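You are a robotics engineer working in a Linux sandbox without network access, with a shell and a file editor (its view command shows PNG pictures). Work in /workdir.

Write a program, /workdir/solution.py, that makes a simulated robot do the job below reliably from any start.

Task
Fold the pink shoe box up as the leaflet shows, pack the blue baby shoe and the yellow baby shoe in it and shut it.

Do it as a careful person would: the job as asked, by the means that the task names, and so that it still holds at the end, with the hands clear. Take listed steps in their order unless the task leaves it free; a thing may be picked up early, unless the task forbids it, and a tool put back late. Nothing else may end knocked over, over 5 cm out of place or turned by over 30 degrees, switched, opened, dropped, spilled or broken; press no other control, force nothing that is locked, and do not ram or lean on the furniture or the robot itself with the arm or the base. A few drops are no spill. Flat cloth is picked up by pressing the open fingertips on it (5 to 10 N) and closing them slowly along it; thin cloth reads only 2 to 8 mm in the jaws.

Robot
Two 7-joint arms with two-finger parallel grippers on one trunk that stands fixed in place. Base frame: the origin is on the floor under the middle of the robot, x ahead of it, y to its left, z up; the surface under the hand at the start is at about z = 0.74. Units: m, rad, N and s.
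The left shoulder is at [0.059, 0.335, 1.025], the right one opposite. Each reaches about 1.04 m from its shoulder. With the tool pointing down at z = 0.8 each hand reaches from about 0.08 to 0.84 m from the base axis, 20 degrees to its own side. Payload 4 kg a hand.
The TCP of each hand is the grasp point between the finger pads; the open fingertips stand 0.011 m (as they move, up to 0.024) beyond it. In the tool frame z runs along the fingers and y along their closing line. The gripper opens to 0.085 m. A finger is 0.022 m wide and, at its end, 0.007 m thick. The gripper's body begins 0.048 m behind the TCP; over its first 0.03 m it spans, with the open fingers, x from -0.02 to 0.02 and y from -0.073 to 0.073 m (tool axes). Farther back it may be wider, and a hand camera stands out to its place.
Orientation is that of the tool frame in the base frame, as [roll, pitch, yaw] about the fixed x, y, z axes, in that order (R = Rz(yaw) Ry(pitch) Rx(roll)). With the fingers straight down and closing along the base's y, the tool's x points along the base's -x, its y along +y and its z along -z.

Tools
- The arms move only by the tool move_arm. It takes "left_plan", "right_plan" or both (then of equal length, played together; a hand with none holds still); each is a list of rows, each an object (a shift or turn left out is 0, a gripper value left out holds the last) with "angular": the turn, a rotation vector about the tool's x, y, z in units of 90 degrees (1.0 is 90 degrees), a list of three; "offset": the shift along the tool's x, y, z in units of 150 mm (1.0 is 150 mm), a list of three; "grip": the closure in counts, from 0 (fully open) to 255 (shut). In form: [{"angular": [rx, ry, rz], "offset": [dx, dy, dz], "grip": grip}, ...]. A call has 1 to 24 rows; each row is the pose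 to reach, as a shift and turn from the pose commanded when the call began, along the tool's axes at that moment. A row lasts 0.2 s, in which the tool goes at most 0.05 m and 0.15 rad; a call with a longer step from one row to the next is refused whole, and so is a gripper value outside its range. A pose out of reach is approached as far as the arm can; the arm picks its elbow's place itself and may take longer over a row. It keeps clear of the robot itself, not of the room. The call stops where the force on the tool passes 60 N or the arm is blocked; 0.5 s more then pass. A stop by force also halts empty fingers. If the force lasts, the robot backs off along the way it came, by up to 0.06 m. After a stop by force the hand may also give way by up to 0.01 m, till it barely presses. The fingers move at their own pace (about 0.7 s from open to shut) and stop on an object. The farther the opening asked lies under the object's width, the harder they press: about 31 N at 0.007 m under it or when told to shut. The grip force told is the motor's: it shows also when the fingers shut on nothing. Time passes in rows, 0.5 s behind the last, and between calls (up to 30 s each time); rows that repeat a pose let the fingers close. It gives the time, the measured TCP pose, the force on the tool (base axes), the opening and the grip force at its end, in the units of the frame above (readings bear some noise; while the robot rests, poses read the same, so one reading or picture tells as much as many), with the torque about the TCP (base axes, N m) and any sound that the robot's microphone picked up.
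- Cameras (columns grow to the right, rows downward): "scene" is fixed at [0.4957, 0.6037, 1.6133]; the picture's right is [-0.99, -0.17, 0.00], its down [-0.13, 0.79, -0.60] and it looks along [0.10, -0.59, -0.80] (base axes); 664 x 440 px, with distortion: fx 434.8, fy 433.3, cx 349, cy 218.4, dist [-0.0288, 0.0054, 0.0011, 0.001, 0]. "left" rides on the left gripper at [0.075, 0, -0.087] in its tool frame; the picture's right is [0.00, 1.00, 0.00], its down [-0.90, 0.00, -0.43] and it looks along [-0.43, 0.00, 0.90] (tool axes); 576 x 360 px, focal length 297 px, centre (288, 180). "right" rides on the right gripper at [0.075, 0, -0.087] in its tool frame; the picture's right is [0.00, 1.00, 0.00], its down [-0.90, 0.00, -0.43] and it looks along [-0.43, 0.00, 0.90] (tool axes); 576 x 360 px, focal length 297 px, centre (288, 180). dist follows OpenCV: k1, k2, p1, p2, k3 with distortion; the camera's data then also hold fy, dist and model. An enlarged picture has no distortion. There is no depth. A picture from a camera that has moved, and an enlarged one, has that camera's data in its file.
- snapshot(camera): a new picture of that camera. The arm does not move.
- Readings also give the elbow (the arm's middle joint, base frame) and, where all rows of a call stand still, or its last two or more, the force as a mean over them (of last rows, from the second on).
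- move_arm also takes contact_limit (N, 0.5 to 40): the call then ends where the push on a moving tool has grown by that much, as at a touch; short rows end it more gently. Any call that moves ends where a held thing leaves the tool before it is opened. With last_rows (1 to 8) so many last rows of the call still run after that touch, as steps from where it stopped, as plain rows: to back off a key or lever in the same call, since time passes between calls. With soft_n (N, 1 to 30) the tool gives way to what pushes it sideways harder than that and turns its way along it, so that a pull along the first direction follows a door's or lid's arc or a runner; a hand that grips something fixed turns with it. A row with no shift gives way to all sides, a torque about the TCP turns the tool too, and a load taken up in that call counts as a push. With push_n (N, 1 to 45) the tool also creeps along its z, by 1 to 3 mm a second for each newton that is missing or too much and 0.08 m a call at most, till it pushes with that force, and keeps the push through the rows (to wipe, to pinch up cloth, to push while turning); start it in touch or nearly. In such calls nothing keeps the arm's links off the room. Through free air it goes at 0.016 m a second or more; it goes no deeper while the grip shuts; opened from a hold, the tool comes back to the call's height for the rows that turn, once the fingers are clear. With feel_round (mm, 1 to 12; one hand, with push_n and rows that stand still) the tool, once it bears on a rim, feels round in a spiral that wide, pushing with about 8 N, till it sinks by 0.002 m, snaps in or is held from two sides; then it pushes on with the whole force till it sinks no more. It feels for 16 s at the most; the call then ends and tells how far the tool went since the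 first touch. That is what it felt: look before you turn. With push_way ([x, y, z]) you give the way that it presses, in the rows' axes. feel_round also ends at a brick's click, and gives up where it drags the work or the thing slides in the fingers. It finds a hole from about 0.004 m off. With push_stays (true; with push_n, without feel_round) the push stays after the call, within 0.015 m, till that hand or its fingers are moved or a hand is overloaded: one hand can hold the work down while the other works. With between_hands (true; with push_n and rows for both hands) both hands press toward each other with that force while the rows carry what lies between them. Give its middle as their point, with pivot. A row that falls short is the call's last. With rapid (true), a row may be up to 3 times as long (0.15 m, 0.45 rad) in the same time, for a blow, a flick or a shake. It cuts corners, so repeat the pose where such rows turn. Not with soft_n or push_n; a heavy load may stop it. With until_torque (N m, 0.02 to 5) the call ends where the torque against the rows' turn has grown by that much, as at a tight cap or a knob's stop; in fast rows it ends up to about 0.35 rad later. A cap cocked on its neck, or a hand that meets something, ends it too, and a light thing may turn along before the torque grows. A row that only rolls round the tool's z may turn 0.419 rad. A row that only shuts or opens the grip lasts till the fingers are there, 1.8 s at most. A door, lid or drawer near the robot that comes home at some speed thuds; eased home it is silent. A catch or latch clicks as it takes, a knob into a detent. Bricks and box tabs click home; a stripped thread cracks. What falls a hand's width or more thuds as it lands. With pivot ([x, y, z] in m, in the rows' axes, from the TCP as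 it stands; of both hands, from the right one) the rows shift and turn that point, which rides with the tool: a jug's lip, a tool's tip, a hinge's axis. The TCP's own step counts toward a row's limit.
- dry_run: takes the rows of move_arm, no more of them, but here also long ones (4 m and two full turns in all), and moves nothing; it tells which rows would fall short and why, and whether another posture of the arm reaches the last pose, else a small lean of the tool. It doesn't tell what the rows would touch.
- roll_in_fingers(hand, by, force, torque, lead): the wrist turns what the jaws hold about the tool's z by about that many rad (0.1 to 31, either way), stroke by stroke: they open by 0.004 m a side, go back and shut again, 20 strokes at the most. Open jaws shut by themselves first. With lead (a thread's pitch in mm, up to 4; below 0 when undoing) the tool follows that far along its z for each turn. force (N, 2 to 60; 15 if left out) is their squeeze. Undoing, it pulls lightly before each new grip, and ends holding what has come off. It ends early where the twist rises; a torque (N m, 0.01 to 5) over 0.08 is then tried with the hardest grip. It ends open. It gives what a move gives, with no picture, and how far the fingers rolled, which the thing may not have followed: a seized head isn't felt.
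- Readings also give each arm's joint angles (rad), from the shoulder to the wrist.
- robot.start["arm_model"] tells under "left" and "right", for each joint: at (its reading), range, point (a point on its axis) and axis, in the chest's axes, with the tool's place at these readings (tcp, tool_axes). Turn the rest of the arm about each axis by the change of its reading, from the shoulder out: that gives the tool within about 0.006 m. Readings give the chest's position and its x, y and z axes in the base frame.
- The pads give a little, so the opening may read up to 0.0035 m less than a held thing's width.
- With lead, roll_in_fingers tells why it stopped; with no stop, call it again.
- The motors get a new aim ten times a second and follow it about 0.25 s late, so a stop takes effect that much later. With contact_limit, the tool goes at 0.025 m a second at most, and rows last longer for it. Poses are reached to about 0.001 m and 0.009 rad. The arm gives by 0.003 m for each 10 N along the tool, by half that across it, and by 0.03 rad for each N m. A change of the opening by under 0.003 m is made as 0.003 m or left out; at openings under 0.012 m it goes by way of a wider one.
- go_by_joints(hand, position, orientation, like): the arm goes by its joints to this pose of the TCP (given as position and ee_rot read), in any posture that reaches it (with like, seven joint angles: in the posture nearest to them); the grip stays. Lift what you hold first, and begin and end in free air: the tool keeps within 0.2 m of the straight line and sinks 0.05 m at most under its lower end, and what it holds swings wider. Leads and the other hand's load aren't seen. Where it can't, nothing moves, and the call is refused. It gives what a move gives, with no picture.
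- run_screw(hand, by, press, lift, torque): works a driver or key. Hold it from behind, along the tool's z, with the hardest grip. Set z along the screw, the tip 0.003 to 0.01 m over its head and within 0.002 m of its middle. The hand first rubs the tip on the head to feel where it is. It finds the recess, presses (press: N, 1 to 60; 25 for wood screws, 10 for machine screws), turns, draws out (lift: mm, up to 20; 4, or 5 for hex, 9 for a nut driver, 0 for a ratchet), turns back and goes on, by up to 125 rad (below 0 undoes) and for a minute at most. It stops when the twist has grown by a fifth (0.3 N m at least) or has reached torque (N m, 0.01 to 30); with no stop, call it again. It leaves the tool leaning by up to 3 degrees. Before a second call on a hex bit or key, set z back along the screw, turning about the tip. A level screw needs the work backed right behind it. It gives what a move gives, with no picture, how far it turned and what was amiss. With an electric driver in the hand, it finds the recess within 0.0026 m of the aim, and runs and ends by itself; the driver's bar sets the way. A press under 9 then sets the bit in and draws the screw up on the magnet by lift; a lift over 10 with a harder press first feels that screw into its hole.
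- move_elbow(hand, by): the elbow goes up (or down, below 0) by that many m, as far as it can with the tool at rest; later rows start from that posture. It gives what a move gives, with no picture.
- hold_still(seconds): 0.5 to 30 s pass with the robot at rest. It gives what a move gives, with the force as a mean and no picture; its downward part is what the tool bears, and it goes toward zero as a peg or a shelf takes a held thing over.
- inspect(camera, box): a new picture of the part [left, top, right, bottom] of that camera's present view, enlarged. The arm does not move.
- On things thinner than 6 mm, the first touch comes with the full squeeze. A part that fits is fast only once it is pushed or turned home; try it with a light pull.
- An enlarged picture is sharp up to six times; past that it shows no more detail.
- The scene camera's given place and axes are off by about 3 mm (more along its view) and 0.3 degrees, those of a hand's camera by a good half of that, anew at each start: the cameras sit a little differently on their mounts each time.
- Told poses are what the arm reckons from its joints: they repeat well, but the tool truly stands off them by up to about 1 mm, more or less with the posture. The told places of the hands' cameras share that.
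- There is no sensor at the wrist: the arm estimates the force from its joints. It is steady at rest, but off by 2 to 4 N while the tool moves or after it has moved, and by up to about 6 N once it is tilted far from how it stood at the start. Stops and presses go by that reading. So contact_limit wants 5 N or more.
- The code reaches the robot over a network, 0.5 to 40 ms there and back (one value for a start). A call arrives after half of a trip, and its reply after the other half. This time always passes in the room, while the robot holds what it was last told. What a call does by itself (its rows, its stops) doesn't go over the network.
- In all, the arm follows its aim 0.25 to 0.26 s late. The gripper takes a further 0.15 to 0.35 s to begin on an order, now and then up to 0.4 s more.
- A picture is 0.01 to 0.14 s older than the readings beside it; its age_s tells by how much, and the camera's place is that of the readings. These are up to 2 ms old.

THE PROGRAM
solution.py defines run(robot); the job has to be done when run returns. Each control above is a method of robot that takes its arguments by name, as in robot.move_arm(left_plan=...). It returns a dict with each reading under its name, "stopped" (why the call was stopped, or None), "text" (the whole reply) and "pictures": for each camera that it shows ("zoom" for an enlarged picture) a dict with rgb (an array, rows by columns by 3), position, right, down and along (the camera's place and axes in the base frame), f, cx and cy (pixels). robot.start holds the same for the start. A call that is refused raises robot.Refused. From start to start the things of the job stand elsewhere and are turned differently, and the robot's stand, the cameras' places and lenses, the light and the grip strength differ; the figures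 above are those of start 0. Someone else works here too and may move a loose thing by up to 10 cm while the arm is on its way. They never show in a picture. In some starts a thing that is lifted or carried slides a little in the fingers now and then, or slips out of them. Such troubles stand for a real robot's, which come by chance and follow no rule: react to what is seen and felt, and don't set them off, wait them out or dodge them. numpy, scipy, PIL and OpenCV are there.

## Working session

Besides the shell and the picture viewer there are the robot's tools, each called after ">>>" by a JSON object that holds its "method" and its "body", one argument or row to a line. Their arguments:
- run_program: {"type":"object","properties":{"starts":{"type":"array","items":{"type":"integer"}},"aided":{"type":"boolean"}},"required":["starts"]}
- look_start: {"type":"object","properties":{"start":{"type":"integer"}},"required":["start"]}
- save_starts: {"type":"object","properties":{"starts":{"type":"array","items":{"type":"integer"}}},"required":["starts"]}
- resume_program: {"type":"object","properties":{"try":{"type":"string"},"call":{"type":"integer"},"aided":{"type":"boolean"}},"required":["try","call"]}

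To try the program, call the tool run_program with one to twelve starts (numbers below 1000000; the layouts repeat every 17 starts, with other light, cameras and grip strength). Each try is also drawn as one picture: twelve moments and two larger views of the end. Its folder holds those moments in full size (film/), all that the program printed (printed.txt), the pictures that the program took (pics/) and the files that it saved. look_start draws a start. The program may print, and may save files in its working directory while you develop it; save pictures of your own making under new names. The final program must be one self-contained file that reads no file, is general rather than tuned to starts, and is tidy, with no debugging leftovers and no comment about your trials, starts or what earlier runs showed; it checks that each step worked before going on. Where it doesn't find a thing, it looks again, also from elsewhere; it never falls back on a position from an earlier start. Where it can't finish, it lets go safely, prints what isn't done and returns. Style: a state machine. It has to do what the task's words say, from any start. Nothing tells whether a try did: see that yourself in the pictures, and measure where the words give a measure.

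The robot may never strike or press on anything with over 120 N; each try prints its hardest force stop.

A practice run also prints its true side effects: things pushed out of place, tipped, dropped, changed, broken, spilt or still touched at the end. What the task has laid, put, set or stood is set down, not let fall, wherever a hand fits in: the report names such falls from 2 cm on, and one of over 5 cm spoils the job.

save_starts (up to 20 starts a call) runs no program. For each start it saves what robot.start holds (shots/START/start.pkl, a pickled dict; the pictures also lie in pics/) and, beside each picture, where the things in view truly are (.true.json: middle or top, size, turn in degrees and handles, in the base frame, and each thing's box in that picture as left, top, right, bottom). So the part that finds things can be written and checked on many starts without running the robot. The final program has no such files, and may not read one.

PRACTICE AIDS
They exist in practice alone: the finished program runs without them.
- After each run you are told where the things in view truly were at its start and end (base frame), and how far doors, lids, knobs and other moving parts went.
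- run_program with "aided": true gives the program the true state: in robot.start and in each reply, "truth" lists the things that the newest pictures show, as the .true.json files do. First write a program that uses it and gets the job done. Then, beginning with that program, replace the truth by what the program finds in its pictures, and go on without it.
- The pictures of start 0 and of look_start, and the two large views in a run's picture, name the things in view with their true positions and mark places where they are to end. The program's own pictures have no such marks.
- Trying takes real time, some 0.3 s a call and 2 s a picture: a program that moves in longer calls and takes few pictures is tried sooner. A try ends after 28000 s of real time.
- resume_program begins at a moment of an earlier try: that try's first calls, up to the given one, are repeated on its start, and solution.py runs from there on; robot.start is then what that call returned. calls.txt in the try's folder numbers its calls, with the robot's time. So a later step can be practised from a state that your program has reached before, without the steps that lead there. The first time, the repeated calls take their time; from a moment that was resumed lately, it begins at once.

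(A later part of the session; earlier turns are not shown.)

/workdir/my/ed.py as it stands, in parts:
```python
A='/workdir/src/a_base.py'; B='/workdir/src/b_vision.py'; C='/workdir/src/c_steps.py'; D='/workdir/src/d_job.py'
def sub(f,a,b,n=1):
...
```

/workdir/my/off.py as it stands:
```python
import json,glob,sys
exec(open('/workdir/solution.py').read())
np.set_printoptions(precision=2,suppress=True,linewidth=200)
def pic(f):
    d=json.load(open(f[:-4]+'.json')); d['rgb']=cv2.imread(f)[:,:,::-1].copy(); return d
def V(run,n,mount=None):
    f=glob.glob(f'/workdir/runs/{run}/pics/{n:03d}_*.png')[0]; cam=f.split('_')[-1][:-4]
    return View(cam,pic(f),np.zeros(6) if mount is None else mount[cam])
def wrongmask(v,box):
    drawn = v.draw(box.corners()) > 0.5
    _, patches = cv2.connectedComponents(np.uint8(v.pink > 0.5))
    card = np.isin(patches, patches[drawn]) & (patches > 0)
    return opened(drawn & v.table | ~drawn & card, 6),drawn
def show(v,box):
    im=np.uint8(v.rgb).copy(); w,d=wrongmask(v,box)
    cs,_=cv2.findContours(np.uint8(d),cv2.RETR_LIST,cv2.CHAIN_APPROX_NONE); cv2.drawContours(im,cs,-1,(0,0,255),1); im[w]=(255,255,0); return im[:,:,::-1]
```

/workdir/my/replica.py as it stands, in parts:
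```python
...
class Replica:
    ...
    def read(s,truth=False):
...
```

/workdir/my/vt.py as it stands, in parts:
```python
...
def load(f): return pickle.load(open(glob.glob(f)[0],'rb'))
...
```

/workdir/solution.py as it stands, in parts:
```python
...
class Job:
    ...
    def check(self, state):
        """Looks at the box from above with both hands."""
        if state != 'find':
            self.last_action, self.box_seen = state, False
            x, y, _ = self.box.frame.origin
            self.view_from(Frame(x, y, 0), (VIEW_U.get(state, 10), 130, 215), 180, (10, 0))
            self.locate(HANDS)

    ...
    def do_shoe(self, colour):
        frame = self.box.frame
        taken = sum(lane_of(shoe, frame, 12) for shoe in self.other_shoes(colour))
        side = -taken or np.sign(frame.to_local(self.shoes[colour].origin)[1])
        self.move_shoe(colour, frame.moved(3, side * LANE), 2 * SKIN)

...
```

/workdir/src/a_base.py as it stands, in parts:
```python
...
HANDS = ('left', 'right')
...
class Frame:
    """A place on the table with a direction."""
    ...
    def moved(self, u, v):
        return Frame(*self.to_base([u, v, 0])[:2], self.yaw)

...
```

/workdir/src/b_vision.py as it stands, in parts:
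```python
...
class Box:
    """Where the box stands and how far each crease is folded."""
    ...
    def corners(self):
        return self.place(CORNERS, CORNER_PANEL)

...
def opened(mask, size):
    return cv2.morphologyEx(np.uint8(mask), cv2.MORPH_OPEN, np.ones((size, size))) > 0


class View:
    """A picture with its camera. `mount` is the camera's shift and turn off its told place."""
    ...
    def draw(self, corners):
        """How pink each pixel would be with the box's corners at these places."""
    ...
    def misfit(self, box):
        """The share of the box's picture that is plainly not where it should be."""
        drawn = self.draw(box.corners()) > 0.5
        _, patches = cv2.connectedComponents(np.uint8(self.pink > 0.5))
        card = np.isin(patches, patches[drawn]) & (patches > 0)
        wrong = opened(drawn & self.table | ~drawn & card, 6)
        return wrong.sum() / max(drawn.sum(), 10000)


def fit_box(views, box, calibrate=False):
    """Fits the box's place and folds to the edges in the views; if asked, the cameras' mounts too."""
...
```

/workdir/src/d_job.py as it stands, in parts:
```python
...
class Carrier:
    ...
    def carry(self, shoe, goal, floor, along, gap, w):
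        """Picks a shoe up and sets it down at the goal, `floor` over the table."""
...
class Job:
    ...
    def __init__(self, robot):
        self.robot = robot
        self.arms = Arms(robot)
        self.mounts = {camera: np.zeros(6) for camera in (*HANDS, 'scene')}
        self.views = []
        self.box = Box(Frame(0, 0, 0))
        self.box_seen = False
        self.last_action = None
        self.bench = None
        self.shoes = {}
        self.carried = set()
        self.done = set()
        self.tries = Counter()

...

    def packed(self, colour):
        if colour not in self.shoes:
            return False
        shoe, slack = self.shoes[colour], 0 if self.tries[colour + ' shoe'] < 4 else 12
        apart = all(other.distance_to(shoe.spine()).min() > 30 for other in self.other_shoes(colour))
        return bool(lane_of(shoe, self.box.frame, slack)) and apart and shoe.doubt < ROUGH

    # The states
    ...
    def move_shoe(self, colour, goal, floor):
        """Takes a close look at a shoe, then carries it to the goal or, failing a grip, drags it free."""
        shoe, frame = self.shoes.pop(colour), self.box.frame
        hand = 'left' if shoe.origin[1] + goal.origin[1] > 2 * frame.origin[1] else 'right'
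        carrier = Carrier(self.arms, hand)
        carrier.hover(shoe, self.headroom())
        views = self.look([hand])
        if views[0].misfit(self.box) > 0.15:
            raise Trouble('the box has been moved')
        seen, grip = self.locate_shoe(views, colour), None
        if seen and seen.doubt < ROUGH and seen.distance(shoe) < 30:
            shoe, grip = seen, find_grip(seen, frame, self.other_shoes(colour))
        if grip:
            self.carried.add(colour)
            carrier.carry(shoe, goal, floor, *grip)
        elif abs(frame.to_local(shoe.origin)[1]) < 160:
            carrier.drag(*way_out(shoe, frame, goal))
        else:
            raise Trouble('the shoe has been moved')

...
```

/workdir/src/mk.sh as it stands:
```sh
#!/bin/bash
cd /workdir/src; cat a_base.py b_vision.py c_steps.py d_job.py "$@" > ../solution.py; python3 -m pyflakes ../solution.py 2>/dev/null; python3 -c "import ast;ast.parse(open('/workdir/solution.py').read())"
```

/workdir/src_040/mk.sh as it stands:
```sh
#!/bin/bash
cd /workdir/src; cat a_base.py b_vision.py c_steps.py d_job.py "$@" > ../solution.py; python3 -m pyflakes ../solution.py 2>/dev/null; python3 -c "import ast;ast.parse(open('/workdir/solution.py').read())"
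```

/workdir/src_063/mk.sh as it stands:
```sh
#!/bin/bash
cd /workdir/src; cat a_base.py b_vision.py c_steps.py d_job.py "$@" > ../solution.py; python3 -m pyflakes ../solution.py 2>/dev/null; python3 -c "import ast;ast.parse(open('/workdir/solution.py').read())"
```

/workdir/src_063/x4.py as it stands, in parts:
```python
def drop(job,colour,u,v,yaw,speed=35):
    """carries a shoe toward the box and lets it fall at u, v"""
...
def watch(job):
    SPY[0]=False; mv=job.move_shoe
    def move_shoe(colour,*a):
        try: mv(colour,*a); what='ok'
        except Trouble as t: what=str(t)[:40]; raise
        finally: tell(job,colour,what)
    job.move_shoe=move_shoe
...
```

View /workdir/my/t.png

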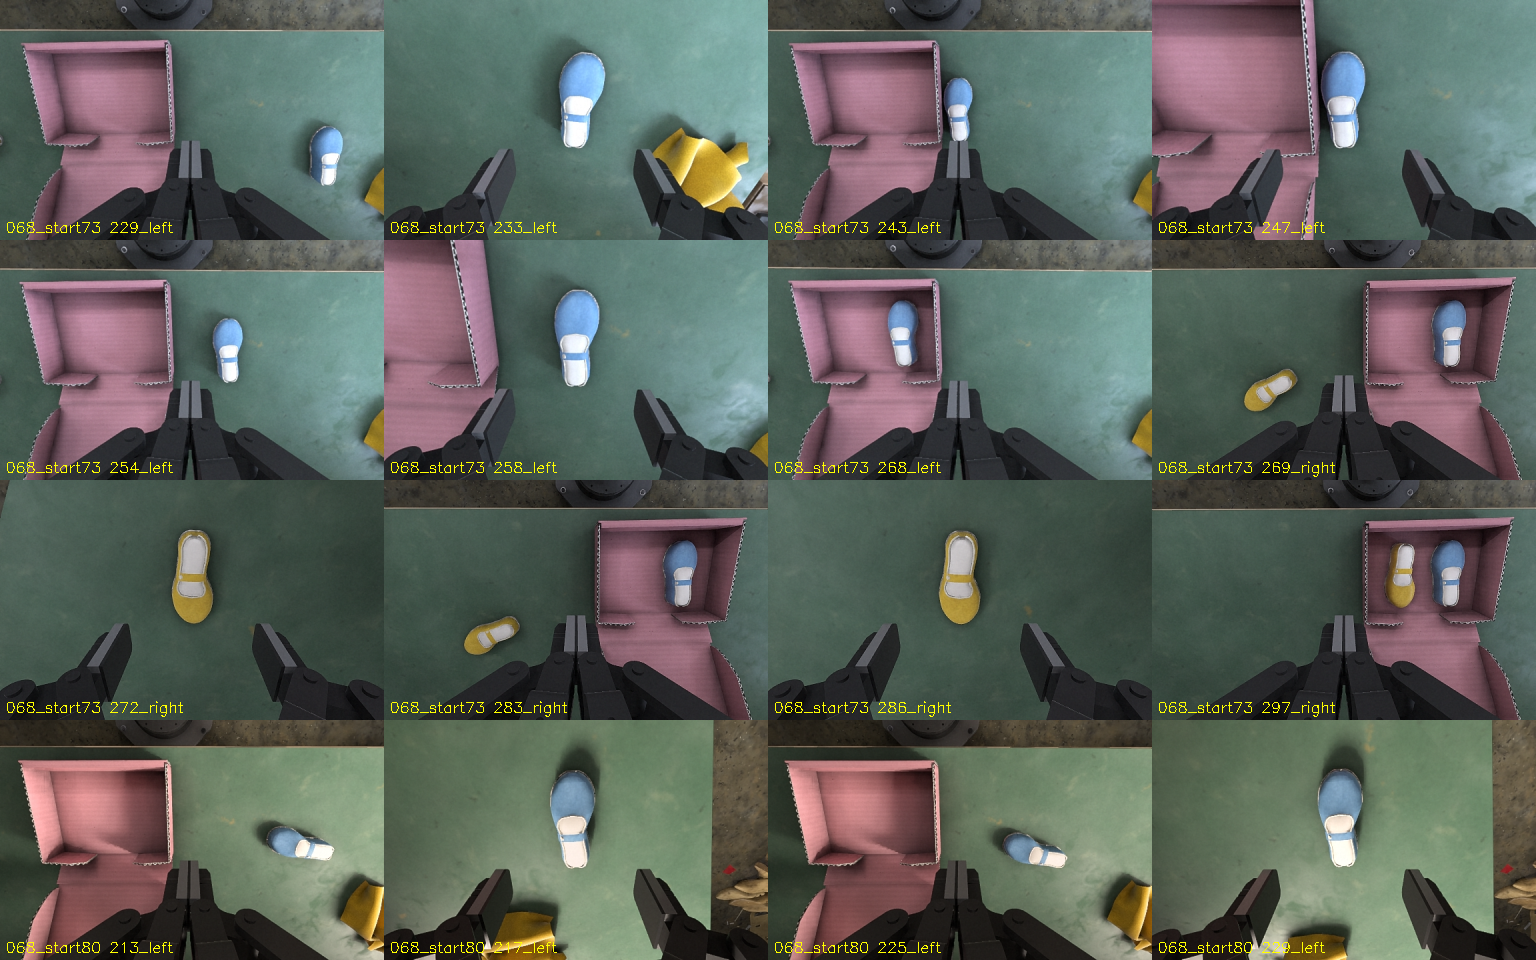

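```bash
cd /workdir; cat > /tmp/a.py <<'E'
exec(open('/workdir/my/off.py').read())
from multiprocessing import Pool
import os
def one(r):
    out=[]
    for f in sorted(glob.glob(r+'/pics/*_left.png')+glob.glob(r+'/pics/*_right.png')):
        v=View('left',pic(f),np.zeros(6))
        red=v.rgb[...,0]
        dark=(v.pink>0.5)
        g=dark[300:360,215:275]&(red[300:360,215:275]<70)
        top=dark[:200]
        top=opened(top,6)
        out.append((f,g.sum(),np.percentile(red[300:360,215:275][g],95) if g.sum()>200 else 0, np.percentile(red[:200][top],0.5) if top.sum()>3000 else 255, np.median(red[v.table]) ))
    return out
runs=sorted(glob.glob('/workdir/runs/068*')+glob.glob('/workdir/runs/063*')+glob.glob('/workdir/runs/053*'))
with Pool(4) as p: R=p.map(one,runs)
for r,o in zip(runs,R):
    g=np.array([x[1:] for x in o],float)
    print(r.split('/')[-1],len(o),'pics with pink gripper',(g[:,0]>200).sum(),'max red95',round(g[:,1].max()),'darkest card',np.sort(g[:,2])[:4].round(), o[g[:,2].argmin()][0].split('/')[-1])
E
nproc; time python3 /tmp/a.py
```

```text
2
053_start55 64 pics with pink gripper 5 max red95 64 darkest card [26. 27. 27. 27.] 273_left.png
053_start56 64 pics with pink gripper 0 max red95 0 darkest card [31. 34. 35. 36.] 270_right.png
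053_start57 58 pics with pink gripper 0 max red95 0 darkest card [37. 42. 45. 46.] 247_right.png
053_start58 67 pics with pink gripper 1 max red95 38 darkest card [35. 35. 37. 38.] 064_left.png
053_start59 56 pics with pink gripper 4 max red95 66 darkest card [39. 44. 44. 45.] 122_left.png
053_start60 58 pics with pink gripper 2 max red95 49 darkest card [25. 30. 34. 34.] 245_right.png
053_start61 58 pics with pink gripper 2 max red95 50 darkest card [24. 25. 30. 30.] 247_right.png
053_start62 62 pics with pink gripper 3 max red95 57 darkest card [32. 34. 35. 35.] 263_right.png
063_start63 58 pics with pink gripper 0 max red95 0 darkest card [30. 30. 32. 33.] 234_right.png
063_start64 64 pics with pink gripper 0 max red95 0 darkest card [37. 38. 39. 40.] 257_right.png
063_start65 58 pics with pink gripper 0 max red95 0 darkest card [26. 29. 35. 38.] 252_right.png
063_start66 58 pics with pink gripper 1 max red95 39 darkest card [25. 26. 33. 35.] 244_right.png
063_start67 61 pics with pink gripper 2 max red95 48 darkest card [31. 32. 35. 38.] 247_right.png
063_start68 58 pics with pink gripper 4 max red95 49 darkest card [27. 34. 34. 35.] 244_right.png
063_start69 58 pics with pink gripper 0 max red95 0 darkest card [28. 28. 37. 38.] 244_right.png
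063_start70 61 pics with pink gripper 3 max red95 35 darkest card [23. 25. 26. 28.] 245_right.png
063_start71 58 pics with pink gripper 4 max red95 55 darkest card [31. 33. 35. 36.] 246_right.png
068_start72 80 pics with pink gripper 17 max red95 68 darkest card [30. 34. 34. 38.] 305_left.png
068_start73 70 pics with pink gripper 0 max red95 0 darkest card [23. 23. 26. 26.] 297_right.png
068_start74 58 pics with pink gripper 4 max red95 63 darkest card [26. 28. 29. 33.] 235_right.png
068_start75 61 pics with pink gripper 2 max red95 49 darkest card [27. 29. 29. 33.] 258_right.png
068_start76 58 pics with pink gripper 4 max red95 62 darkest card [21. 25. 28. 28.] 245_left.png
068_start77 58 pics with pink gripper 3 max red95 65 darkest card [31. 33. 33. 37.] 233_left.png
068_start78 58 pics with pink gripper 3 max red95 44 darkest card [25. 29. 32. 32.] 010_left.png
068_start79 58 pics with pink gripper 3 max red95 54 darkest card [27. 30. 31. 34.] 245_right.png
068_start80 61 pics with pink gripper 6 max red95 58 darkest card [24. 28. 29. 29.] 254_right.png
068_start81 61 pics with pink gripper 3 max red95 48 darkest card [25. 27. 28. 30.] 262_left.png
real	0m17.044s
user	0m31.366s
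sys	0m0.900s
```

```bash
cd /workdir; cat > /tmp/a.py <<'E'
exec(open('/workdir/my/off.py').read())
import pickle
from multiprocessing import Pool
def mis(v,drawn,T):
    _, patches = cv2.connectedComponents(np.uint8((v.pink > 0.5)&(v.rgb[...,0]>T)))
    card = np.isin(patches, patches[drawn]) & (patches > 0)
    return opened(drawn & v.table | ~drawn & card, 6).sum()/max(drawn.sum(),10000)
TS=(0,45,60,75)
def one(r):
    import re
    log=open(r+'/log.txt').read()
    checks={int(m[0]):int(m[1]) for m in re.findall(r'STATE .* v (\d+) n (\d+)',log)}
    out=[]
    for f in sorted(glob.glob(r+'/v*.pkl')):
        k=int(f[-6:-4]); d=pickle.load(open(f,'rb')); s=d['state']
        if k in checks: s=pickle.load(open(f'{r}/state{checks[k]}.pkl','rb'))
        if k<3: continue
        box=Box(Frame(*s['frame']),s['folds'])
        vs=[View(c,p,s['mounts'][c]) for c,p in d['pics'].items() if c!='scene']
        row=[]
        for b in (box,Box(box.frame.moved(0,12),box.folds),Box(box.frame.moved(15,0),box.folds)):
            D=[v.draw(b.corners())>0.5 for v in vs]
            row.append([max(mis(v,dr,T) for v,dr in zip(vs,D)) for T in TS])
        out.append((f,k in checks,row))
    return out
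runs=sorted(glob.glob('/workdir/runs/063*')+glob.glob('/workdir/runs/053*'))
with Pool(2) as p: R=sum(p.map(one,runs),[])
for chk in (True,False):
    A=np.array([x[2] for x in R if x[1]==chk]); F=[x[0] for x in R if x[1]==chk]
    print('check' if chk else 'confirm',len(A))
    np.set_printoptions(precision=3)
    print(' right place 50/90/99/max\n',np.percentile(A[:,0],[50,90,99,100],axis=0))
    print(' 12 v  5/25/50\n',np.percentile(A[:,1],[5,25,50],axis=0))
    print(' 15 u  5/25/50\n',np.percentile(A[:,2],[5,25,50],axis=0))
    for i in np.argsort(-A[:,0,2])[:6]: print(F[i][14:],A[i,0])
run='068_start72'
folds={'front':90,'ridge':90,'inner':90,'flap':0}
for h in HANDS: folds.update({h+' side':90,h+' front ear':90,h+' back ear':84,h+' wing':94})
vs=[V(run,214),V(run,215)]
box=fit_box(vs,Box(Frame(390,11,0),folds))
for n in (218,227,235,244,252):
    v=V(run,n); print(n,np.array([mis(v,v.draw(box.corners())>0.5,T) for T in TS]))
E
time python3 /tmp/a.py
```

```text
check 249
 right place 50/90/99/max
 [[0.    0.    0.    0.   ]
 [0.    0.    0.    0.   ]
 [0.001 0.001 0.    0.   ]
 [0.003 0.003 0.003 0.003]]
 12 v  5/25/50
 [[0.046 0.046 0.046 0.046]
 [0.058 0.058 0.058 0.057]
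 [0.061 0.061 0.061 0.061]]
 15 u  5/25/50
 [[0.015 0.015 0.015 0.015]
 [0.019 0.019 0.018 0.018]
 [0.024 0.023 0.023 0.023]]
053_start59/v03.pkl [0.003 0.003 0.003 0.003]
053_start61/v03.pkl [0.002 0.002 0.002 0.002]
063_start63/v03.pkl [0.003 0.002 0.001 0.   ]
053_start55/v03.pkl [0. 0. 0. 0.]
053_start55/v11.pkl [0. 0. 0. 0.]
053_start55/v13.pkl [0. 0. 0. 0.]
confirm 232
 right place 50/90/99/max
 [[0.    0.    0.    0.   ]
 [0.005 0.005 0.005 0.004]
 [0.019 0.019 0.018 0.017]
 [0.022 0.021 0.021 0.02 ]]
 12 v  5/25/50
 [[0.    0.    0.    0.   ]
 [0.088 0.088 0.087 0.087]
 [0.113 0.112 0.111 0.109]]
 15 u  5/25/50
 [[0.    0.    0.    0.   ]
 [0.074 0.074 0.073 0.073]
 [0.096 0.096 0.095 0.095]]
053_start55/v06.pkl [0.022 0.021 0.021 0.02 ]
053_start58/v18.pkl [0.019 0.019 0.019 0.018]
053_start55/v18.pkl [0.02  0.019 0.019 0.019]
053_start56/v18.pkl [0.019 0.019 0.017 0.013]
053_start56/v22.pkl [0.017 0.017 0.017 0.016]
063_start71/v14.pkl [0.021 0.018 0.016 0.016]
218 [0.108 0.045 0.006 0.006]
227 [0.112 0.04  0.006 0.006]
235 [0.113 0.006 0.006 0.006]
244 [0.096 0.039 0.005 0.005]
252 [0.095 0.049 0.006 0.006]
real	0m26.388s
user	0m47.348s
sys	0m1.320s
```

```bash
cd /workdir; rm -rf src_068; cp -r src src_068; cp solution.py solution_068.py; python3 - <<'E'
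def sub(f,a,b):
    s=open(f).read(); assert s.count(a)==1,(f,a,s.count(a)); open(f,'w').write(s.replace(a,b))
sub('src/b_vision.py','''        """The share of the box's picture that is plainly not where it should be."""
        drawn = self.draw(box.corners()) > 0.5
        _, patches = cv2.connectedComponents(np.uint8(self.pink > 0.5))
''','''        """The share of the box's picture that is plainly not where it should be.

        Dark pink is not taken for card, since the black gripper reflects the card's colour.
        """
        drawn = self.draw(box.corners()) > 0.5
        _, patches = cv2.connectedComponents(np.uint8((self.pink > 0.5) & (self.rgb[..., 0] > 70)))
''')
sub('src/d_job.py','''        self.carried = set()
''','''        self.carried = set()
        self.set_down = set()
''')
sub('src/d_job.py','''    def packed(self, colour):
        if colour not in self.shoes:
            return False
        shoe, slack = self.shoes[colour], 0 if self.tries[colour + ' shoe'] < 4 else 12
''','''    def packed(self, colour):
        """A shoe has to be set down in its lane, not fall there; after several tries less will do."""
        strict = self.tries[colour + ' shoe'] < 4
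        if colour not in self.shoes or strict and colour not in self.set_down:
            return False
        shoe, slack = self.shoes[colour], 0 if strict else 12
''')
sub('src/d_job.py','''            self.carried.add(colour)
            carrier.carry(shoe, goal, floor, *grip)
''','''            self.carried.add(colour)
            self.set_down.discard(colour)
            carrier.carry(shoe, goal, floor, *grip)
            self.set_down.add(colour)
''')
E
cat src/x4.py; cat src/res.sh; cat src/x5.py; ls runs | grep -E '^0(5[6-9]|6[0-2])'
```

```text
def drop(job,colour,u,v,yaw,speed=35):
    """carries a shoe toward the box and lets it fall at u, v"""
    arms=job.arms; shoe=job.shoes.pop(colour); f=job.box.frame
    hand='left' if shoe.origin[1]>f.origin[1] else 'right'; c=Carrier(arms,hand)
    c.hover(shoe,195); view,=job.look([hand]); job.carried.add(colour); s=job.locate_shoe([view],colour)
    c.go((s,62,76),(s,9,76),(s,9,76)); c.go(*[(s,9,0)]*5)
    g=Frame(*f.moved(u,v).origin[:2],f.yaw+yaw)
    c.go((s,80,30),(g,80,30),(g,80,30),step=35,turn=12); c.go(*[(g,80,70)]*5)
    tell(job,colour,'dropped')
    job.check(colour+' shoe')
def tell(job,colour,what):
    T={}
    for cam in ('scene','left','right'): T.update({x['name']:x for x in job.robot.snapshot(camera=cam)['truth']})
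    s=T.get(colour+' baby shoe'); f=job.box.frame
    with open('fine.txt','a') as o: print(job.robot._n,what,colour,s and (f.to_local(np.array(s['centre'])*1000),round(wrap(s['yaw']-f.yaw,-90,180)),'tilt',s.get('tilt')),file=o)
def watch(job):
    SPY[0]=False; mv=job.move_shoe
    def move_shoe(colour,*a):
        try: mv(colour,*a); what='ok'
        except Trouble as t: what=str(t)[:40]; raise
        finally: tell(job,colour,what)
    job.move_shoe=move_shoe
def survey(job,drops):
    watch(job); job.do_lid=lambda: 1/0
    job.check('square')
    for colour,*where in drops:
        if colour not in job.shoes or abs(job.box.frame.to_local(job.shoes[colour].origin)[1])<96:
            job.move_shoe(colour,job.box.frame.moved(20,230*(1 if colour=='blue' else -1)),0); job.check('square')
        drop(job,colour,*where)
        st=colour+' shoe'; job.done.discard(st); job.tries[st]=0
        for k in range(5):
            if colour not in job.shoes: 
                job.tries['find']+=1; job.act('find')
                if colour not in job.shoes: tell(job,colour,'LOST'); return
            if job.is_done(st): break
            job.tries[st]+=1
            try: job.act(st)
            except Trouble as t: job.let_go()
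            job.check(st)
        else: return
#!/bin/bash
# res.sh RUN N [extra.py]: dev build that resumes with the state saved as stateN.pkl (resume at call N-1); extra.py defines go(job)
cd /workdir/src
python3 - "$1" "$2" > /tmp/res_state.py <<'P'
import sys,pickle,numpy as np
s=pickle.load(open(f'/workdir/runs/{sys.argv[1]}/state{sys.argv[2]}.pkl','rb'))
def plain(x):
    if isinstance(x,dict): return {k:plain(v) for k,v in x.items()}
    if isinstance(x,set): return sorted(x)
    if isinstance(x,(tuple,list,np.ndarray)): return [plain(v) for v in x]
    return float(x) if isinstance(x,np.floating) else x
print('\nSAVED=',plain(s))
print('''SAVED['mounts']={k:np.array(v) for k,v in SAVED['mounts'].items()}
def go(job):
    job.check('square'); job.run()
def run(robot):
    try:
        job=instrument(Job(robot)); restore(job,SAVED); go(job)
    except Exception: print(traceback.format_exc()[-900:])
''')
P
./mk.sh dev_wrap.py /tmp/res_state.py $3
def go(job):
    SPY[0]=False
    arms=job.arms; mv=arms.move; sl=Folder.shut_lid; first=[True]
    def shut(self,hand,*a,**k):
        if not first[0]: return sl(self,hand,*a,**k)
        first[0]=False; helper=OTHER[hand]
        def move(paths,**kw):
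            if helper in paths and len(paths[helper])==9: return
            if helper in paths and len(paths)==2 and len(paths[helper])==3: paths={hand:paths[hand]}
            if helper in paths and len(paths)==1 and kw.get('step')==10: paths={helper:paths[helper][1:]}
            return mv(paths,**kw)
        arms.move=move
        try: sl(self,hand,*a,**k)
        finally: arms.move=mv
    Folder.shut_lid=shut
    job.check('square'); job.run()
056_start59
057_start59
058_start59
059_start59
060_start59
061_start59
062_start59
```

```bash
cd /workdir; cat > src/x6.py <<'E'
def go(job):
    watch(job); job.check('square')
    drop(job,'blue',3,40,0)
    job.do_shoe('blue'); job.check('blue shoe')
    drop(job,'yellow',0,-44,12)
    job.run()
E
cat src/x4.py src/x6.py > /tmp/x.py; src/res.sh 056_start59 70 /tmp/x.py; tail -3 solution.py
```

```text
    job.do_shoe('blue'); job.check('blue shoe')
    drop(job,'yellow',0,-44,12)
    job.run()
```

>>> {"method": "resume_program", "body": {
  "try": "056_start59",
  "call": 214,
  "aided": true
}}

```text
start 59: the program ran to its end; ended at 460 s after 90 calls; force stops 0; side effects: baby shoe l was dropped, not set down; blue baby shoe was let fall 5 cm into its place; picture: runs/069_start59/film.png
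truly, at the start (base frame, m): pink shoe box middle [0.397, -0.03, 0.741], turned -109.0 degrees; blue baby shoe middle [0.396, 0.256, 0.755], turned 73.0 degrees; pink shoe box inside top [0.399, -0.031, 0.743], turned -109.0 degrees; yellow baby shoe middle [0.401, -0.305, 0.755], turned 74.0 degrees; pink shoe box right lid wing middle [0.548, -0.203, 0.741], turned to 0.0 degrees (shut 90.0, open 0.0); pink shoe box right back ear middle [0.45, -0.18, 0.741], turned to 0.0 degrees (shut 90.0, open 0.0); pink shoe box left side middle [0.438, 0.086, 0.741], turned to 0.0 degrees (shut 90.0, open 0.0); pink shoe box right side middle [0.356, -0.147, 0.741], turned to 0.0 degrees (shut 90.0, open 0.0); pink shoe box lid middle [0.582, -0.096, 0.741], turned to 0.0 degrees (shut 90.0, open 0.0); pink shoe box back wall middle [0.492, -0.064, 0.741], turned to -0.0 degrees (shut 90.0, open 0.0); pink shoe box left back ear middle [0.532, 0.052, 0.741], turned to 0.0 degrees (shut 90.0, open 0.0); pink shoe box left front ear middle [0.344, 0.119, 0.741], turned to -0.0 degrees (shut 90.0, open 0.0); pink shoe box lid flap middle [0.668, -0.126, 0.741], turned to 0.0 degrees (shut 90.0, open 0.0); pink shoe box left lid wing middle [0.623, 0.009, 0.741], turned to 0.0 degrees (shut 90.0, open 0.0); pink shoe box right front ear middle [0.262, -0.113, 0.741], turned to -0.0 degrees (shut 90.0, open 0.0); duster middle [0.514, 0.505, 0.759], its own corners [[0.583, 0.55, 0.741], [0.562, 0.476, 0.758], [0.424, 0.454, 0.741], [0.427, 0.537, 0.751]], 24% lying open
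truly, at the end (base frame, m): pink shoe box middle [0.389, -0.018, 0.741], turned -92.0 degrees; pink shoe box inside top [0.391, -0.018, 0.743], turned -92.0 degrees; pink shoe box left lid wing middle [0.397, 0.072, 0.771], turned to 94.0 degrees (shut 90.0, open 0.0); pink shoe box right lid wing middle [0.391, -0.109, 0.771], turned to 93.4 degrees (shut 90.0, open 0.0); pink shoe box left side middle [0.393, 0.078, 0.768], turned to 89.7 degrees (shut 90.0, open 0.0); pink shoe box right side middle [0.386, -0.115, 0.768], turned to 89.8 degrees (shut 90.0, open 0.0); pink shoe box lid middle [0.396, -0.019, 0.791], turned to 94.9 degrees (shut 90.0, open 0.0); pink shoe box wall top middle [0.318, -0.016, 0.795], turned to 89.9 degrees (shut 90.0, open 0.0); pink shoe box back wall middle [0.464, -0.021, 0.768], turned to 87.8 degrees (shut 90.0, open 0.0); pink shoe box inner wall middle [0.322, -0.016, 0.768], turned to 89.4 degrees (shut 90.0, open 0.0); pink shoe box lid flap middle [0.327, -0.016, 0.766], turned to 84.8 degrees (shut 90.0, open 0.0); pink shoe box front wall middle [0.315, -0.016, 0.768], turned to 89.5 degrees (shut 90.0, open 0.0)
truly, parts that move: pink shoe box right lid wing turns from 90 (shut) to 0 (open) degrees: 0 at the start, 0 to 93.6 on the way, 93.4 at the end; pink shoe box right back ear turns from 90 (shut) to 0 (open) degrees: 0 at the start, 0 to 90 on the way, 89.5 at the end; pink shoe box left side turns from 90 (shut) to 0 (open) degrees: 0 at the start, 0 to 89.8 on the way, 89.7 at the end; pink shoe box right side turns from 90 (shut) to 0 (open) degrees: 0 at the start, 0 to 89.8 on the way, 89.8 at the end; pink shoe box lid turns from 90 (shut) to 0 (open) degrees: 0 at the start, 0 to 95 on the way, 94.9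 at the end; pink shoe box back wall turns from 90 (shut) to 0 (open) degrees: -0 at the start, -0 to 90.5 on the way, 87.8 at the end; pink shoe box left back ear turns from 90 (shut) to 0 (open) degrees: 0 at the start, 0 to 90 on the way, 89.5 at the end; pink shoe box left front ear turns from 90 (shut) to 0 (open) degrees: -0 at the start, -0 to -0 on the way, -0 at the end
The box is folded, packed and shut.
```

```bash
cd /workdir; cat runs/069_start59/fine.txt; grep -E 'STATE|TEXT' runs/069_start59/log.txt | cut -c1-220; ls runs/069_start59/pics | grep png | tr '\n' ' '
```

```text
14 dropped blue (array([13.8, 40.1, 18. ]), 3, 'tilt', 0)
30 ok blue (array([ 3.8, 37. , 18. ]), 1, 'tilt', 0)
44 dropped yellow (array([ -9.2, -48.1,  18. ]), 9, 'tilt', 0)
64 ok yellow (array([ -3.4, -41.1,  18. ]), -2, 'tilt', 0)
STATE square v 1 n 4 t 347.7 seen True ok False [390.5 -18.9] -1.1 LS=90 LFE=90 LBE=86 RS=89 RFE=90 RBE=84 front=91 ridge=88 inner=88 LW=96 RW=92 flap=48 back=37 lid=1 b[ -1 272  71] y[  20 -285   81] mis [0.0, 0.0] agr 
STATE blue shoe v 3 n 18 t 361.2 seen True ok False [390.5 -18.9] -1.1  y[  20 -285   81] b[17 40  0] mis [0.0, 0.0] agr 82855
STATE blue shoe v 5 n 34 t 378.2 seen True ok False [390. -19.] -1.0  y[  20 -285   81] b[ 8 38 -2] mis [0.0, 0.0] agr 81127
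STATE yellow shoe v 7 n 48 t 393.4 seen True ok False [390.7 -18.6] -1.1  b[ 4 36  1] y[ -6 -46  14] mis [0.0, 0.0] agr 73668
STATE find v 8 n 52 t 395.6 seen True ok False [390.9 -18.9] -0.7  b[ 4 35  2] y[-11 -43  10] mis [0.0, 0.0] agr 45933
STATE yellow shoe v 10 n 68 t 413.9 seen True ok False [390.7 -18.9] -1.0  b[ 7 39 -4] y[  1 -40   3] mis [0.0, 0.0] agr 74659
STATE lid v 12 n 91 t 459.5 seen True ok True [391.  -19.2] -2.0 LS=92 LBE=90 RBE=90 RW=97 flap=86 back=88 lid=91 b[ 6 39 -3] y[  1 -39   4] mis [0.0, 0.0] agr 33326
257_right.png 259_left.png 260_right.png 263_left.png 268_scene.png 269_left.png 270_right.png 273_left.png 274_right.png 277_left.png 284_scene.png 285_left.png 286_right.png 289_left.png 290_right.png 293_right.png 298_scene.png 299_left.png 300_right.png 303_left.png 304_right.png 306_left.png 307_right.png 308_scene.png 311_right.png 318_scene.png 319_left.png 320_right.png 323_left.png 324_right.png 327_left.png 328_right.png 348_left.png 349_right.png 
```

```bash
cd /workdir; grep -vE 'STATE|LOOK' runs/069_start59/log.txt | awk '($1>=7 && $1<=11)||($1>=20&&$1<=28)||($1>=37&&$1<=42)||($1>=54&&$1<=62)' | sed 's/ j \[.*//' | cut -c1-150
```

```text
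8 352.5 l q [393.9 255.  749.  249.7   0.    0.   76. ] give [ 0.5 -0.1 -0.1] w 76.4 F [ 0.5 -0.6 -0.1]
9 354.5 l q [393.9 255.  749.  249.7   0.    0.    0. ] give [ 0.7 -0.2  0.3] w 41.6 F [ 1.1 -1.2  0.8]
10 357.2 l q [394.2  21.1 820.  178.9   0.    0.   30. ] give [ 0.  -0.5 -0.3] w 41.2 F [-1.   0.3  1.3]
11 358.7 l q [394.2  21.1 820.  178.9   0.    0.   70. ] give [ 0.3  0.1 -0.3] w 70.0 F [-0.1  0.1  1. ]
20 364.1 l q [408.5  20.9 860.  178.6   0.    0.   76. ] give [ 0.6 -0.4 -1. ] w 76.0 F [-0.4  0.5  1.7]
22 365.2 l q [406.1  19.6 806.  180.1   0.    0.   60. ] give [ 0.3 -0.2 -0.3] w 60.4 F [ 0.4 -0.8  1. ]
23 367.7 l q [406.1  19.6 757.  180.1   0.    0.   60. ] give [ 0.3 -0.1 -1.1] w 60.0 F [ 0.3 -0.6  0.9]
24 369.8 l q [406.1  19.6 755.  180.1   0.    0.    0. ] give [ 0.8 -0.2 -0.5] w 42.8 F [0.3 0.1 0.5]
25 371.3 l q [394.2  19.  805.  178.9   0.    0.   32.8] give [ 0.4 -0.2 -0.3] w 42.8 F [-1.1 -0.2  1.7]
26 373.8 l q [394.2  19.  757.  178.9   0.    0.   32.8] give [ 0.4 -0.1 -0.2] w 42.8 F [-1.1  0.8  1. ]
27 375.7 l q [394.2  19.  810.  178.9   0.    0.   51.8] give [0.5 0.  0. ] w 51.6 F [-0.1 -0.2  0.7]
38 383.5 r q [ 403.1 -305.2  749.    76.5    0.     0.    76. ] give [-1.4 -0.7  0.6] w 76.4 F [0.8 0.8 1.2]
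39 385.5 r q [ 403.1 -305.2  749.    76.5    0.     0.     0. ] give [-1.5 -0.8  0.5] w 40.8 F [0.  0.9 0.6]
40 389.0 r q [389.2 -63.  820.  191.    0.    0.   30. ] give [-1.2 -0.2 -1. ] w 40.8 F [-0.5  0.3  0.4]
41 390.5 r q [389.2 -63.  820.  191.    0.    0.   70. ] give [-0.9 -0.3 -0.4] w 70.4 F [ 0.4 -0.6  1.9]
54 399.2 r q [379.1 -61.4 860.  189.5   0.    0.   76. ] give [-0.9 -0.5 -0.5] w 76.0 F [0.2 1.3 1.8]
56 400.4 r q [386.3 -64.9 806.  189.9   0.    0.   60. ] give [-0.9 -0.3 -0.4] w 60.0 F [-0.8  0.8  0.3]
57 402.9 r q [386.3 -64.9 757.  189.9   0.    0.   60. ] give [-1.  -0.9 -0.7] w 60.0 F [0.2 0.2 1.9]
58 405.0 r q [386.3 -64.9 755.  189.9   0.    0.    0. ] give [-1.1 -0.3 -1.4] w 39.2 F [ 0.1 -0.7  0.5]
59 406.5 r q [393.5 -57.  805.  179.3   0.    0.   29.2] give [-1.  -0.9 -1.3] w 39.2 F [-0.4  1.3  0.5]
60 409.1 r q [393.5 -57.  757.  179.3   0.    0.   29.2] give [-0.6 -0.2 -1.2] w 39.2 F [-0.1 -0.5  2.6]
61 411.1 r q [393.5 -57.  810.  179.3   0.    0.   48.2] give [-0.5 -0.1 -0.7] w 48.4 F [ 0.   0.3 -1.3]
```

```bash
cd /workdir; cp src_068/d_job.py src/d_job.py; src/mk.sh; diff solution.py solution_068.py; md5sum solution.py; awk 'length>120' solution.py | wc -l
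```

```text
433,436c433
<         """The share of the box's picture that is plainly not where it should be.
< 
<         Dark pink is not taken for card, since the black gripper reflects the card's colour.
<         """
---
>         """The share of the box's picture that is plainly not where it should be."""
438c435
<         _, patches = cv2.connectedComponents(np.uint8((self.pink > 0.5) & (self.rgb[..., 0] > 70)))
---
>         _, patches = cv2.connectedComponents(np.uint8(self.pink > 0.5))
79ad6639697a5bbb85ea28aac2ec36f5  solution.py
0
```

>>> {"method": "run_program", "body": {
  "starts": [82,83,84,85,86,87,88,89,90,91,92,93]
}}

```text
start 82: the program ran to its end; ended at 434 s after 229 calls; force stops 0; side effects: none; picture: runs/070_start82/film.png
truly, at the start (base frame, m): pink shoe box middle [0.41, 0.033, 0.741], turned -63.0 degrees; blue baby shoe middle [0.384, 0.413, 0.755], turned -122.0 degrees; pink shoe box inside top [0.411, 0.034, 0.743], turned -63.0 degrees; yellow baby shoe middle [0.402, -0.229, 0.755], turned 110.0 degrees; pink shoe box right side middle [0.466, -0.077, 0.741], turned to 0.0 degrees (shut 90.0, open 0.0); pink shoe box right front ear middle [0.377, -0.122, 0.741], turned to -0.0 degrees (shut 90.0, open 0.0); pink shoe box right back ear middle [0.555, -0.031, 0.741], turned to 0.0 degrees (shut 90.0, open 0.0); pink shoe box left lid wing middle [0.536, 0.224, 0.741], turned to 0.0 degrees (shut 90.0, open 0.0); pink shoe box left back ear middle [0.443, 0.188, 0.741], turned to 0.0 degrees (shut 90.0, open 0.0); pink shoe box lid middle [0.584, 0.123, 0.741], turned to 0.0 degrees (shut 90.0, open 0.0); pink shoe box left side middle [0.354, 0.142, 0.741], turned to 0.0 degrees (shut 90.0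, open 0.0); pink shoe box back wall middle [0.5, 0.079, 0.741], turned to -0.0 degrees (shut 90.0, open 0.0); pink shoe box right lid wing middle [0.639, 0.025, 0.741], turned to 0.0 degrees (shut 90.0, open 0.0); pink shoe box front wall middle [0.32, -0.013, 0.741], turned to -0.0 degrees (shut 90.0, open 0.0); pink shoe box lid flap middle [0.665, 0.165, 0.741], turned to 0.0 degrees (shut 90.0, open 0.0); pink shoe box wall top middle [0.294, -0.027, 0.741], turned to -0.0 degrees (shut 90.0, open 0.0)
truly, at the end (base frame, m): pink shoe box middle [0.388, 0.031, 0.741], turned -89.0 degrees; pink shoe box inside top [0.39, 0.031, 0.743], turned -89.0 degrees; pink shoe box right lid wing middle [0.394, -0.06, 0.771], turned to 93.5 degrees (shut 90.0, open 0.0); pink shoe box left lid wing middle [0.391, 0.122, 0.771], turned to 93.7 degrees (shut 90.0, open 0.0); pink shoe box right side middle [0.39, -0.066, 0.768], turned to 89.7 degrees (shut 90.0, open 0.0); pink shoe box left side middle [0.386, 0.127, 0.768], turned to 89.7 degrees (shut 90.0, open 0.0); pink shoe box lid middle [0.395, 0.031, 0.791], turned to 94.9 degrees (shut 90.0, open 0.0); pink shoe box wall top middle [0.317, 0.03, 0.794], turned to 91.9 degrees (shut 90.0, open 0.0); pink shoe box back wall middle [0.463, 0.032, 0.768], turned to 87.8 degrees (shut 90.0, open 0.0); pink shoe box inner wall middle [0.321, 0.03, 0.768], turned to 87.3 degrees (shut 90.0, open 0.0); pink shoe box lid flap middle [0.325, 0.03, 0.766], turned to 84.8 degrees (shut 90.0, open 0.0); pink shoe box front wall middle [0.314, 0.029, 0.768], turned to 89.5 degrees (shut 90.0, open 0.0)
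truly, parts that move: pink shoe box right side turns from 90 (shut) to 0 (open) degrees: 0 at the start, 0 to 146.9 on the way, 89.7 at the end; pink shoe box right front ear turns from 90 (shut) to 0 (open) degrees: -0 at the start, -27.9 to 146.9 on the way, 89.6 at the end; pink shoe box right back ear turns from 90 (shut) to 0 (open) degrees: 0 at the start, -27.9 to 148.7 on the way, 89.5 at the end; pink shoe box left lid wing turns from 90 (shut) to 0 (open) degrees: 0 at the start, 0 to 161.1 on the way, 93.7 at the end; pink shoe box left back ear turns from 90 (shut) to 0 (open) degrees: 0 at the start, -33 to 147.1 on the way, 89.5 at the end; pink shoe box lid turns from 90 (shut) to 0 (open) degrees: 0 at the start, -1.5 to 95 on the way, 94.9 at the end; pink shoe box left side turns from 90 (shut) to 0 (open) degrees: 0 at the start, 0 to 148.1 on the way, 89.7 at the end; pink shoe box back wall turns from 90 (shut) to 0 (open) degrees: -0 at the start, -0.2 to 90.5 on the way, 87.8 at the end
The box is folded, packed and shut.

start 83: the program ran to its end; ended at 445 s after 235 calls; force stops 0; side effects: none; picture: runs/070_start83/film.png
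truly, at the start (base frame, m): pink shoe box middle [0.441, 0.015, 0.741], turned -98.0 degrees; blue baby shoe middle [0.403, 0.27, 0.755], turned -162.0 degrees; pink shoe box inside top [0.442, 0.015, 0.743], turned -98.0 degrees; yellow baby shoe middle [0.401, -0.229, 0.755], turned 150.0 degrees; pink shoe box right side middle [0.423, -0.107, 0.741], turned to 0.0 degrees (shut 90.0, open 0.0); pink shoe box right back ear middle [0.522, -0.121, 0.741], turned to 0.0 degrees (shut 90.0, open 0.0); pink shoe box left side middle [0.458, 0.137, 0.741], turned to 0.0 degrees (shut 90.0, open 0.0); pink shoe box left front ear middle [0.359, 0.151, 0.741], turned to -0.0 degrees (shut 90.0, open 0.0); pink shoe box right front ear middle [0.324, -0.092, 0.741], turned to -0.0 degrees (shut 90.0, open 0.0); pink shoe box left back ear middle [0.557, 0.123, 0.741], turned to 0.0 degrees (shut 90.0, open 0.0); pink shoe box back wall middle [0.54, 0.001, 0.741], turned to -0.0 degrees (shut 90.0, open 0.0); pink shoe box right lid wing middle [0.622, -0.124, 0.741], turned to 0.0 degrees (shut 90.0, open 0.0); pink shoe box front wall middle [0.341, 0.03, 0.741], turned to -0.0 degrees (shut 90.0, open 0.0); pink shoe box wall top middle [0.311, 0.034, 0.741], turned to -0.0 degrees (shut 90.0, open 0.0); pink shoe box inner wall middle [0.282, 0.038, 0.741], turned to -0.0 degrees (shut 90.0, open 0.0); pink shoe box lid middle [0.635, -0.013, 0.741], turned to 0.0 degrees (shut 90.0, open 0.0)
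truly, at the end (base frame, m): pink shoe box middle [0.392, 0.025, 0.741], turned -89.0 degrees; pink shoe box inside top [0.394, 0.025, 0.743], turned -89.0 degrees; pink shoe box right lid wing middle [0.4, -0.065, 0.771], turned to 93.8 degrees (shut 90.0, open 0.0); pink shoe box left lid wing middle [0.395, 0.116, 0.771], turned to 94.0 degrees (shut 90.0, open 0.0); pink shoe box right side middle [0.395, -0.071, 0.768], turned to 89.7 degrees (shut 90.0, open 0.0); pink shoe box left side middle [0.39, 0.122, 0.768], turned to 89.7 degrees (shut 90.0, open 0.0); pink shoe box lid middle [0.4, 0.025, 0.791], turned to 94.9 degrees (shut 90.0, open 0.0); pink shoe box wall top middle [0.321, 0.023, 0.794], turned to 92.4 degrees (shut 90.0, open 0.0); pink shoe box back wall middle [0.468, 0.027, 0.768], turned to 87.8 degrees (shut 90.0, open 0.0); pink shoe box inner wall middle [0.325, 0.024, 0.768], turned to 86.9 degrees (shut 90.0, open 0.0); pink shoe box lid flap middle [0.33, 0.024, 0.766], turned to 84.8 degrees (shut 90.0, open 0.0); pink shoe box front wall middle [0.318, 0.023, 0.768], turned to 89.5 degrees (shut 90.0, open 0.0)
truly, parts that move: pink shoe box right side turns from 90 (shut) to 0 (open) degrees: 0 at the start, 0 to 146.9 on the way, 89.7 at the end; pink shoe box right back ear turns from 90 (shut) to 0 (open) degrees: 0 at the start, -27.9 to 147.1 on the way, 89.5 at the end; pink shoe box left side turns from 90 (shut) to 0 (open) degrees: 0 at the start, 0 to 148 on the way, 89.7 at the end; pink shoe box left front ear turns from 90 (shut) to 0 (open) degrees: -0 at the start, -32.4 to 145.2 on the way, 89.6 at the end; pink shoe box right front ear turns from 90 (shut) to 0 (open) degrees: -0 at the start, -27.9 to 146.7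 on the way, 89.6 at the end; pink shoe box left back ear turns from 90 (shut) to 0 (open) degrees: 0 at the start, -32.3 to 146.5 on the way, 89.5 at the end; pink shoe box back wall turns from 90 (shut) to 0 (open) degrees: -0 at the start, -0.2 to 90.5 on the way, 87.8 at the end; pink shoe box right lid wing turns from 90 (shut) to 0 (open) degrees: 0 at the start, 0 to 160.8 on the way, 93.8 at the end
The box is folded, packed and shut.

start 84: the program ran to its end; ended at 459 s after 243 calls; force stops 0; side effects: none; picture: runs/070_start84/film.png
truly, at the start (base frame, m): pink shoe box middle [0.472, -0.105, 0.741], turned -99.0 degrees; blue baby shoe middle [0.488, 0.204, 0.755], turned -56.0 degrees; pink shoe box inside top [0.473, -0.105, 0.743], turned -99.0 degrees; yellow baby shoe middle [0.434, -0.357, 0.755], turned 86.0 degrees; pink shoe box left side middle [0.49, 0.017, 0.741], turned to 0.0 degrees (shut 90.0, open 0.0); pink shoe box left back ear middle [0.589, 0.002, 0.741], turned to 0.0 degrees (shut 90.0, open 0.0); pink shoe box left front ear middle [0.391, 0.032, 0.741], turned to -0.0 degrees (shut 90.0, open 0.0); pink shoe box left lid wing middle [0.686, -0.024, 0.741], turned to 0.0 degrees (shut 90.0, open 0.0); pink shoe box right back ear middle [0.552, -0.242, 0.741], turned to 0.0 degrees (shut 90.0, open 0.0); pink shoe box right side middle [0.453, -0.227, 0.741], turned to 0.0 degrees (shut 90.0, open 0.0); pink shoe box back wall middle [0.571, -0.12, 0.741], turned to -0.0 degrees (shut 90.0, open 0.0); duster middle [0.564, 0.455, 0.759], its own corners [[0.633, 0.5, 0.741], [0.612, 0.426, 0.758], [0.474, 0.404, 0.741], [0.477, 0.486, 0.751]], 24% lying open; pink shoe box front wall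 middle [0.372, -0.09, 0.741], turned to -0.0 degrees (shut 90.0, open 0.0); pink shoe box wall top middle [0.342, -0.085, 0.741], turned to -0.0 degrees (shut 90.0, open 0.0); pink shoe box right lid wing middle [0.652, -0.246, 0.741], turned to 0.0 degrees (shut 90.0, open 0.0); pink shoe box right front ear middle [0.354, -0.212, 0.741], turned to -0.0 degrees (shut 90.0, open 0.0)
truly, at the end (base frame, m): pink shoe box middle [0.386, -0.033, 0.741], turned -90.0 degrees; pink shoe box inside top [0.388, -0.033, 0.743], turned -90.0 degrees; pink shoe box left lid wing middle [0.391, 0.057, 0.771], turned to 94.9 degrees (shut 90.0, open 0.0); pink shoe box right lid wing middle [0.391, -0.124, 0.771], turned to 93.6 degrees (shut 90.0, open 0.0); pink shoe box left side middle [0.386, 0.064, 0.768], turned to 89.7 degrees (shut 90.0, open 0.0); pink shoe box right side middle [0.386, -0.13, 0.768], turned to 89.7 degrees (shut 90.0, open 0.0); pink shoe box lid middle [0.393, -0.033, 0.791], turned to 94.9 degrees (shut 90.0, open 0.0); pink shoe box wall top middle [0.315, -0.033, 0.794], turned to 93.4 degrees (shut 90.0, open 0.0); pink shoe box back wall middle [0.461, -0.033, 0.768], turned to 87.8 degrees (shut 90.0, open 0.0); pink shoe box inner wall middle [0.319, -0.033, 0.768], turned to 85.8 degrees (shut 90.0, open 0.0); pink shoe box lid flap middle [0.324, -0.033, 0.766], turned to 84.8 degrees (shut 90.0, open 0.0); pink shoe box front wall middle [0.312, -0.033, 0.768], turned to 89.5 degrees (shut 90.0, open 0.0)
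truly, parts that move: pink shoe box left side turns from 90 (shut) to 0 (open) degrees: 0 at the start, 0 to 147 on the way, 89.7 at the end; pink shoe box left back ear turns from 90 (shut) to 0 (open) degrees: 0 at the start, -28 to 148.2 on the way, 89.5 at the end; pink shoe box left front ear turns from 90 (shut) to 0 (open) degrees: -0 at the start, -28 to 147.1 on the way, 89.6 at the end; pink shoe box left lid wing turns from 90 (shut) to 0 (open) degrees: 0 at the start, 0 to 162.7 on the way, 94.9 at the end; pink shoe box right back ear turns from 90 (shut) to 0 (open) degrees: 0 at the start, -34.2 to 146.3 on the way, 89.5 at the end; pink shoe box right side turns from 90 (shut) to 0 (open) degrees: 0 at the start, 0 to 148.4 on the way, 89.7 at the end; pink shoe box back wall turns from 90 (shut) to 0 (open) degrees: -0 at the start, -0.1 to 90.5 on the way, 87.8 at the end; pink shoe box front wall turns from 90 (shut) to 0 (open) degrees: -0 at the start, -0 to 90.5 on the way, 89.5 at the end
The box is folded, packed and shut.

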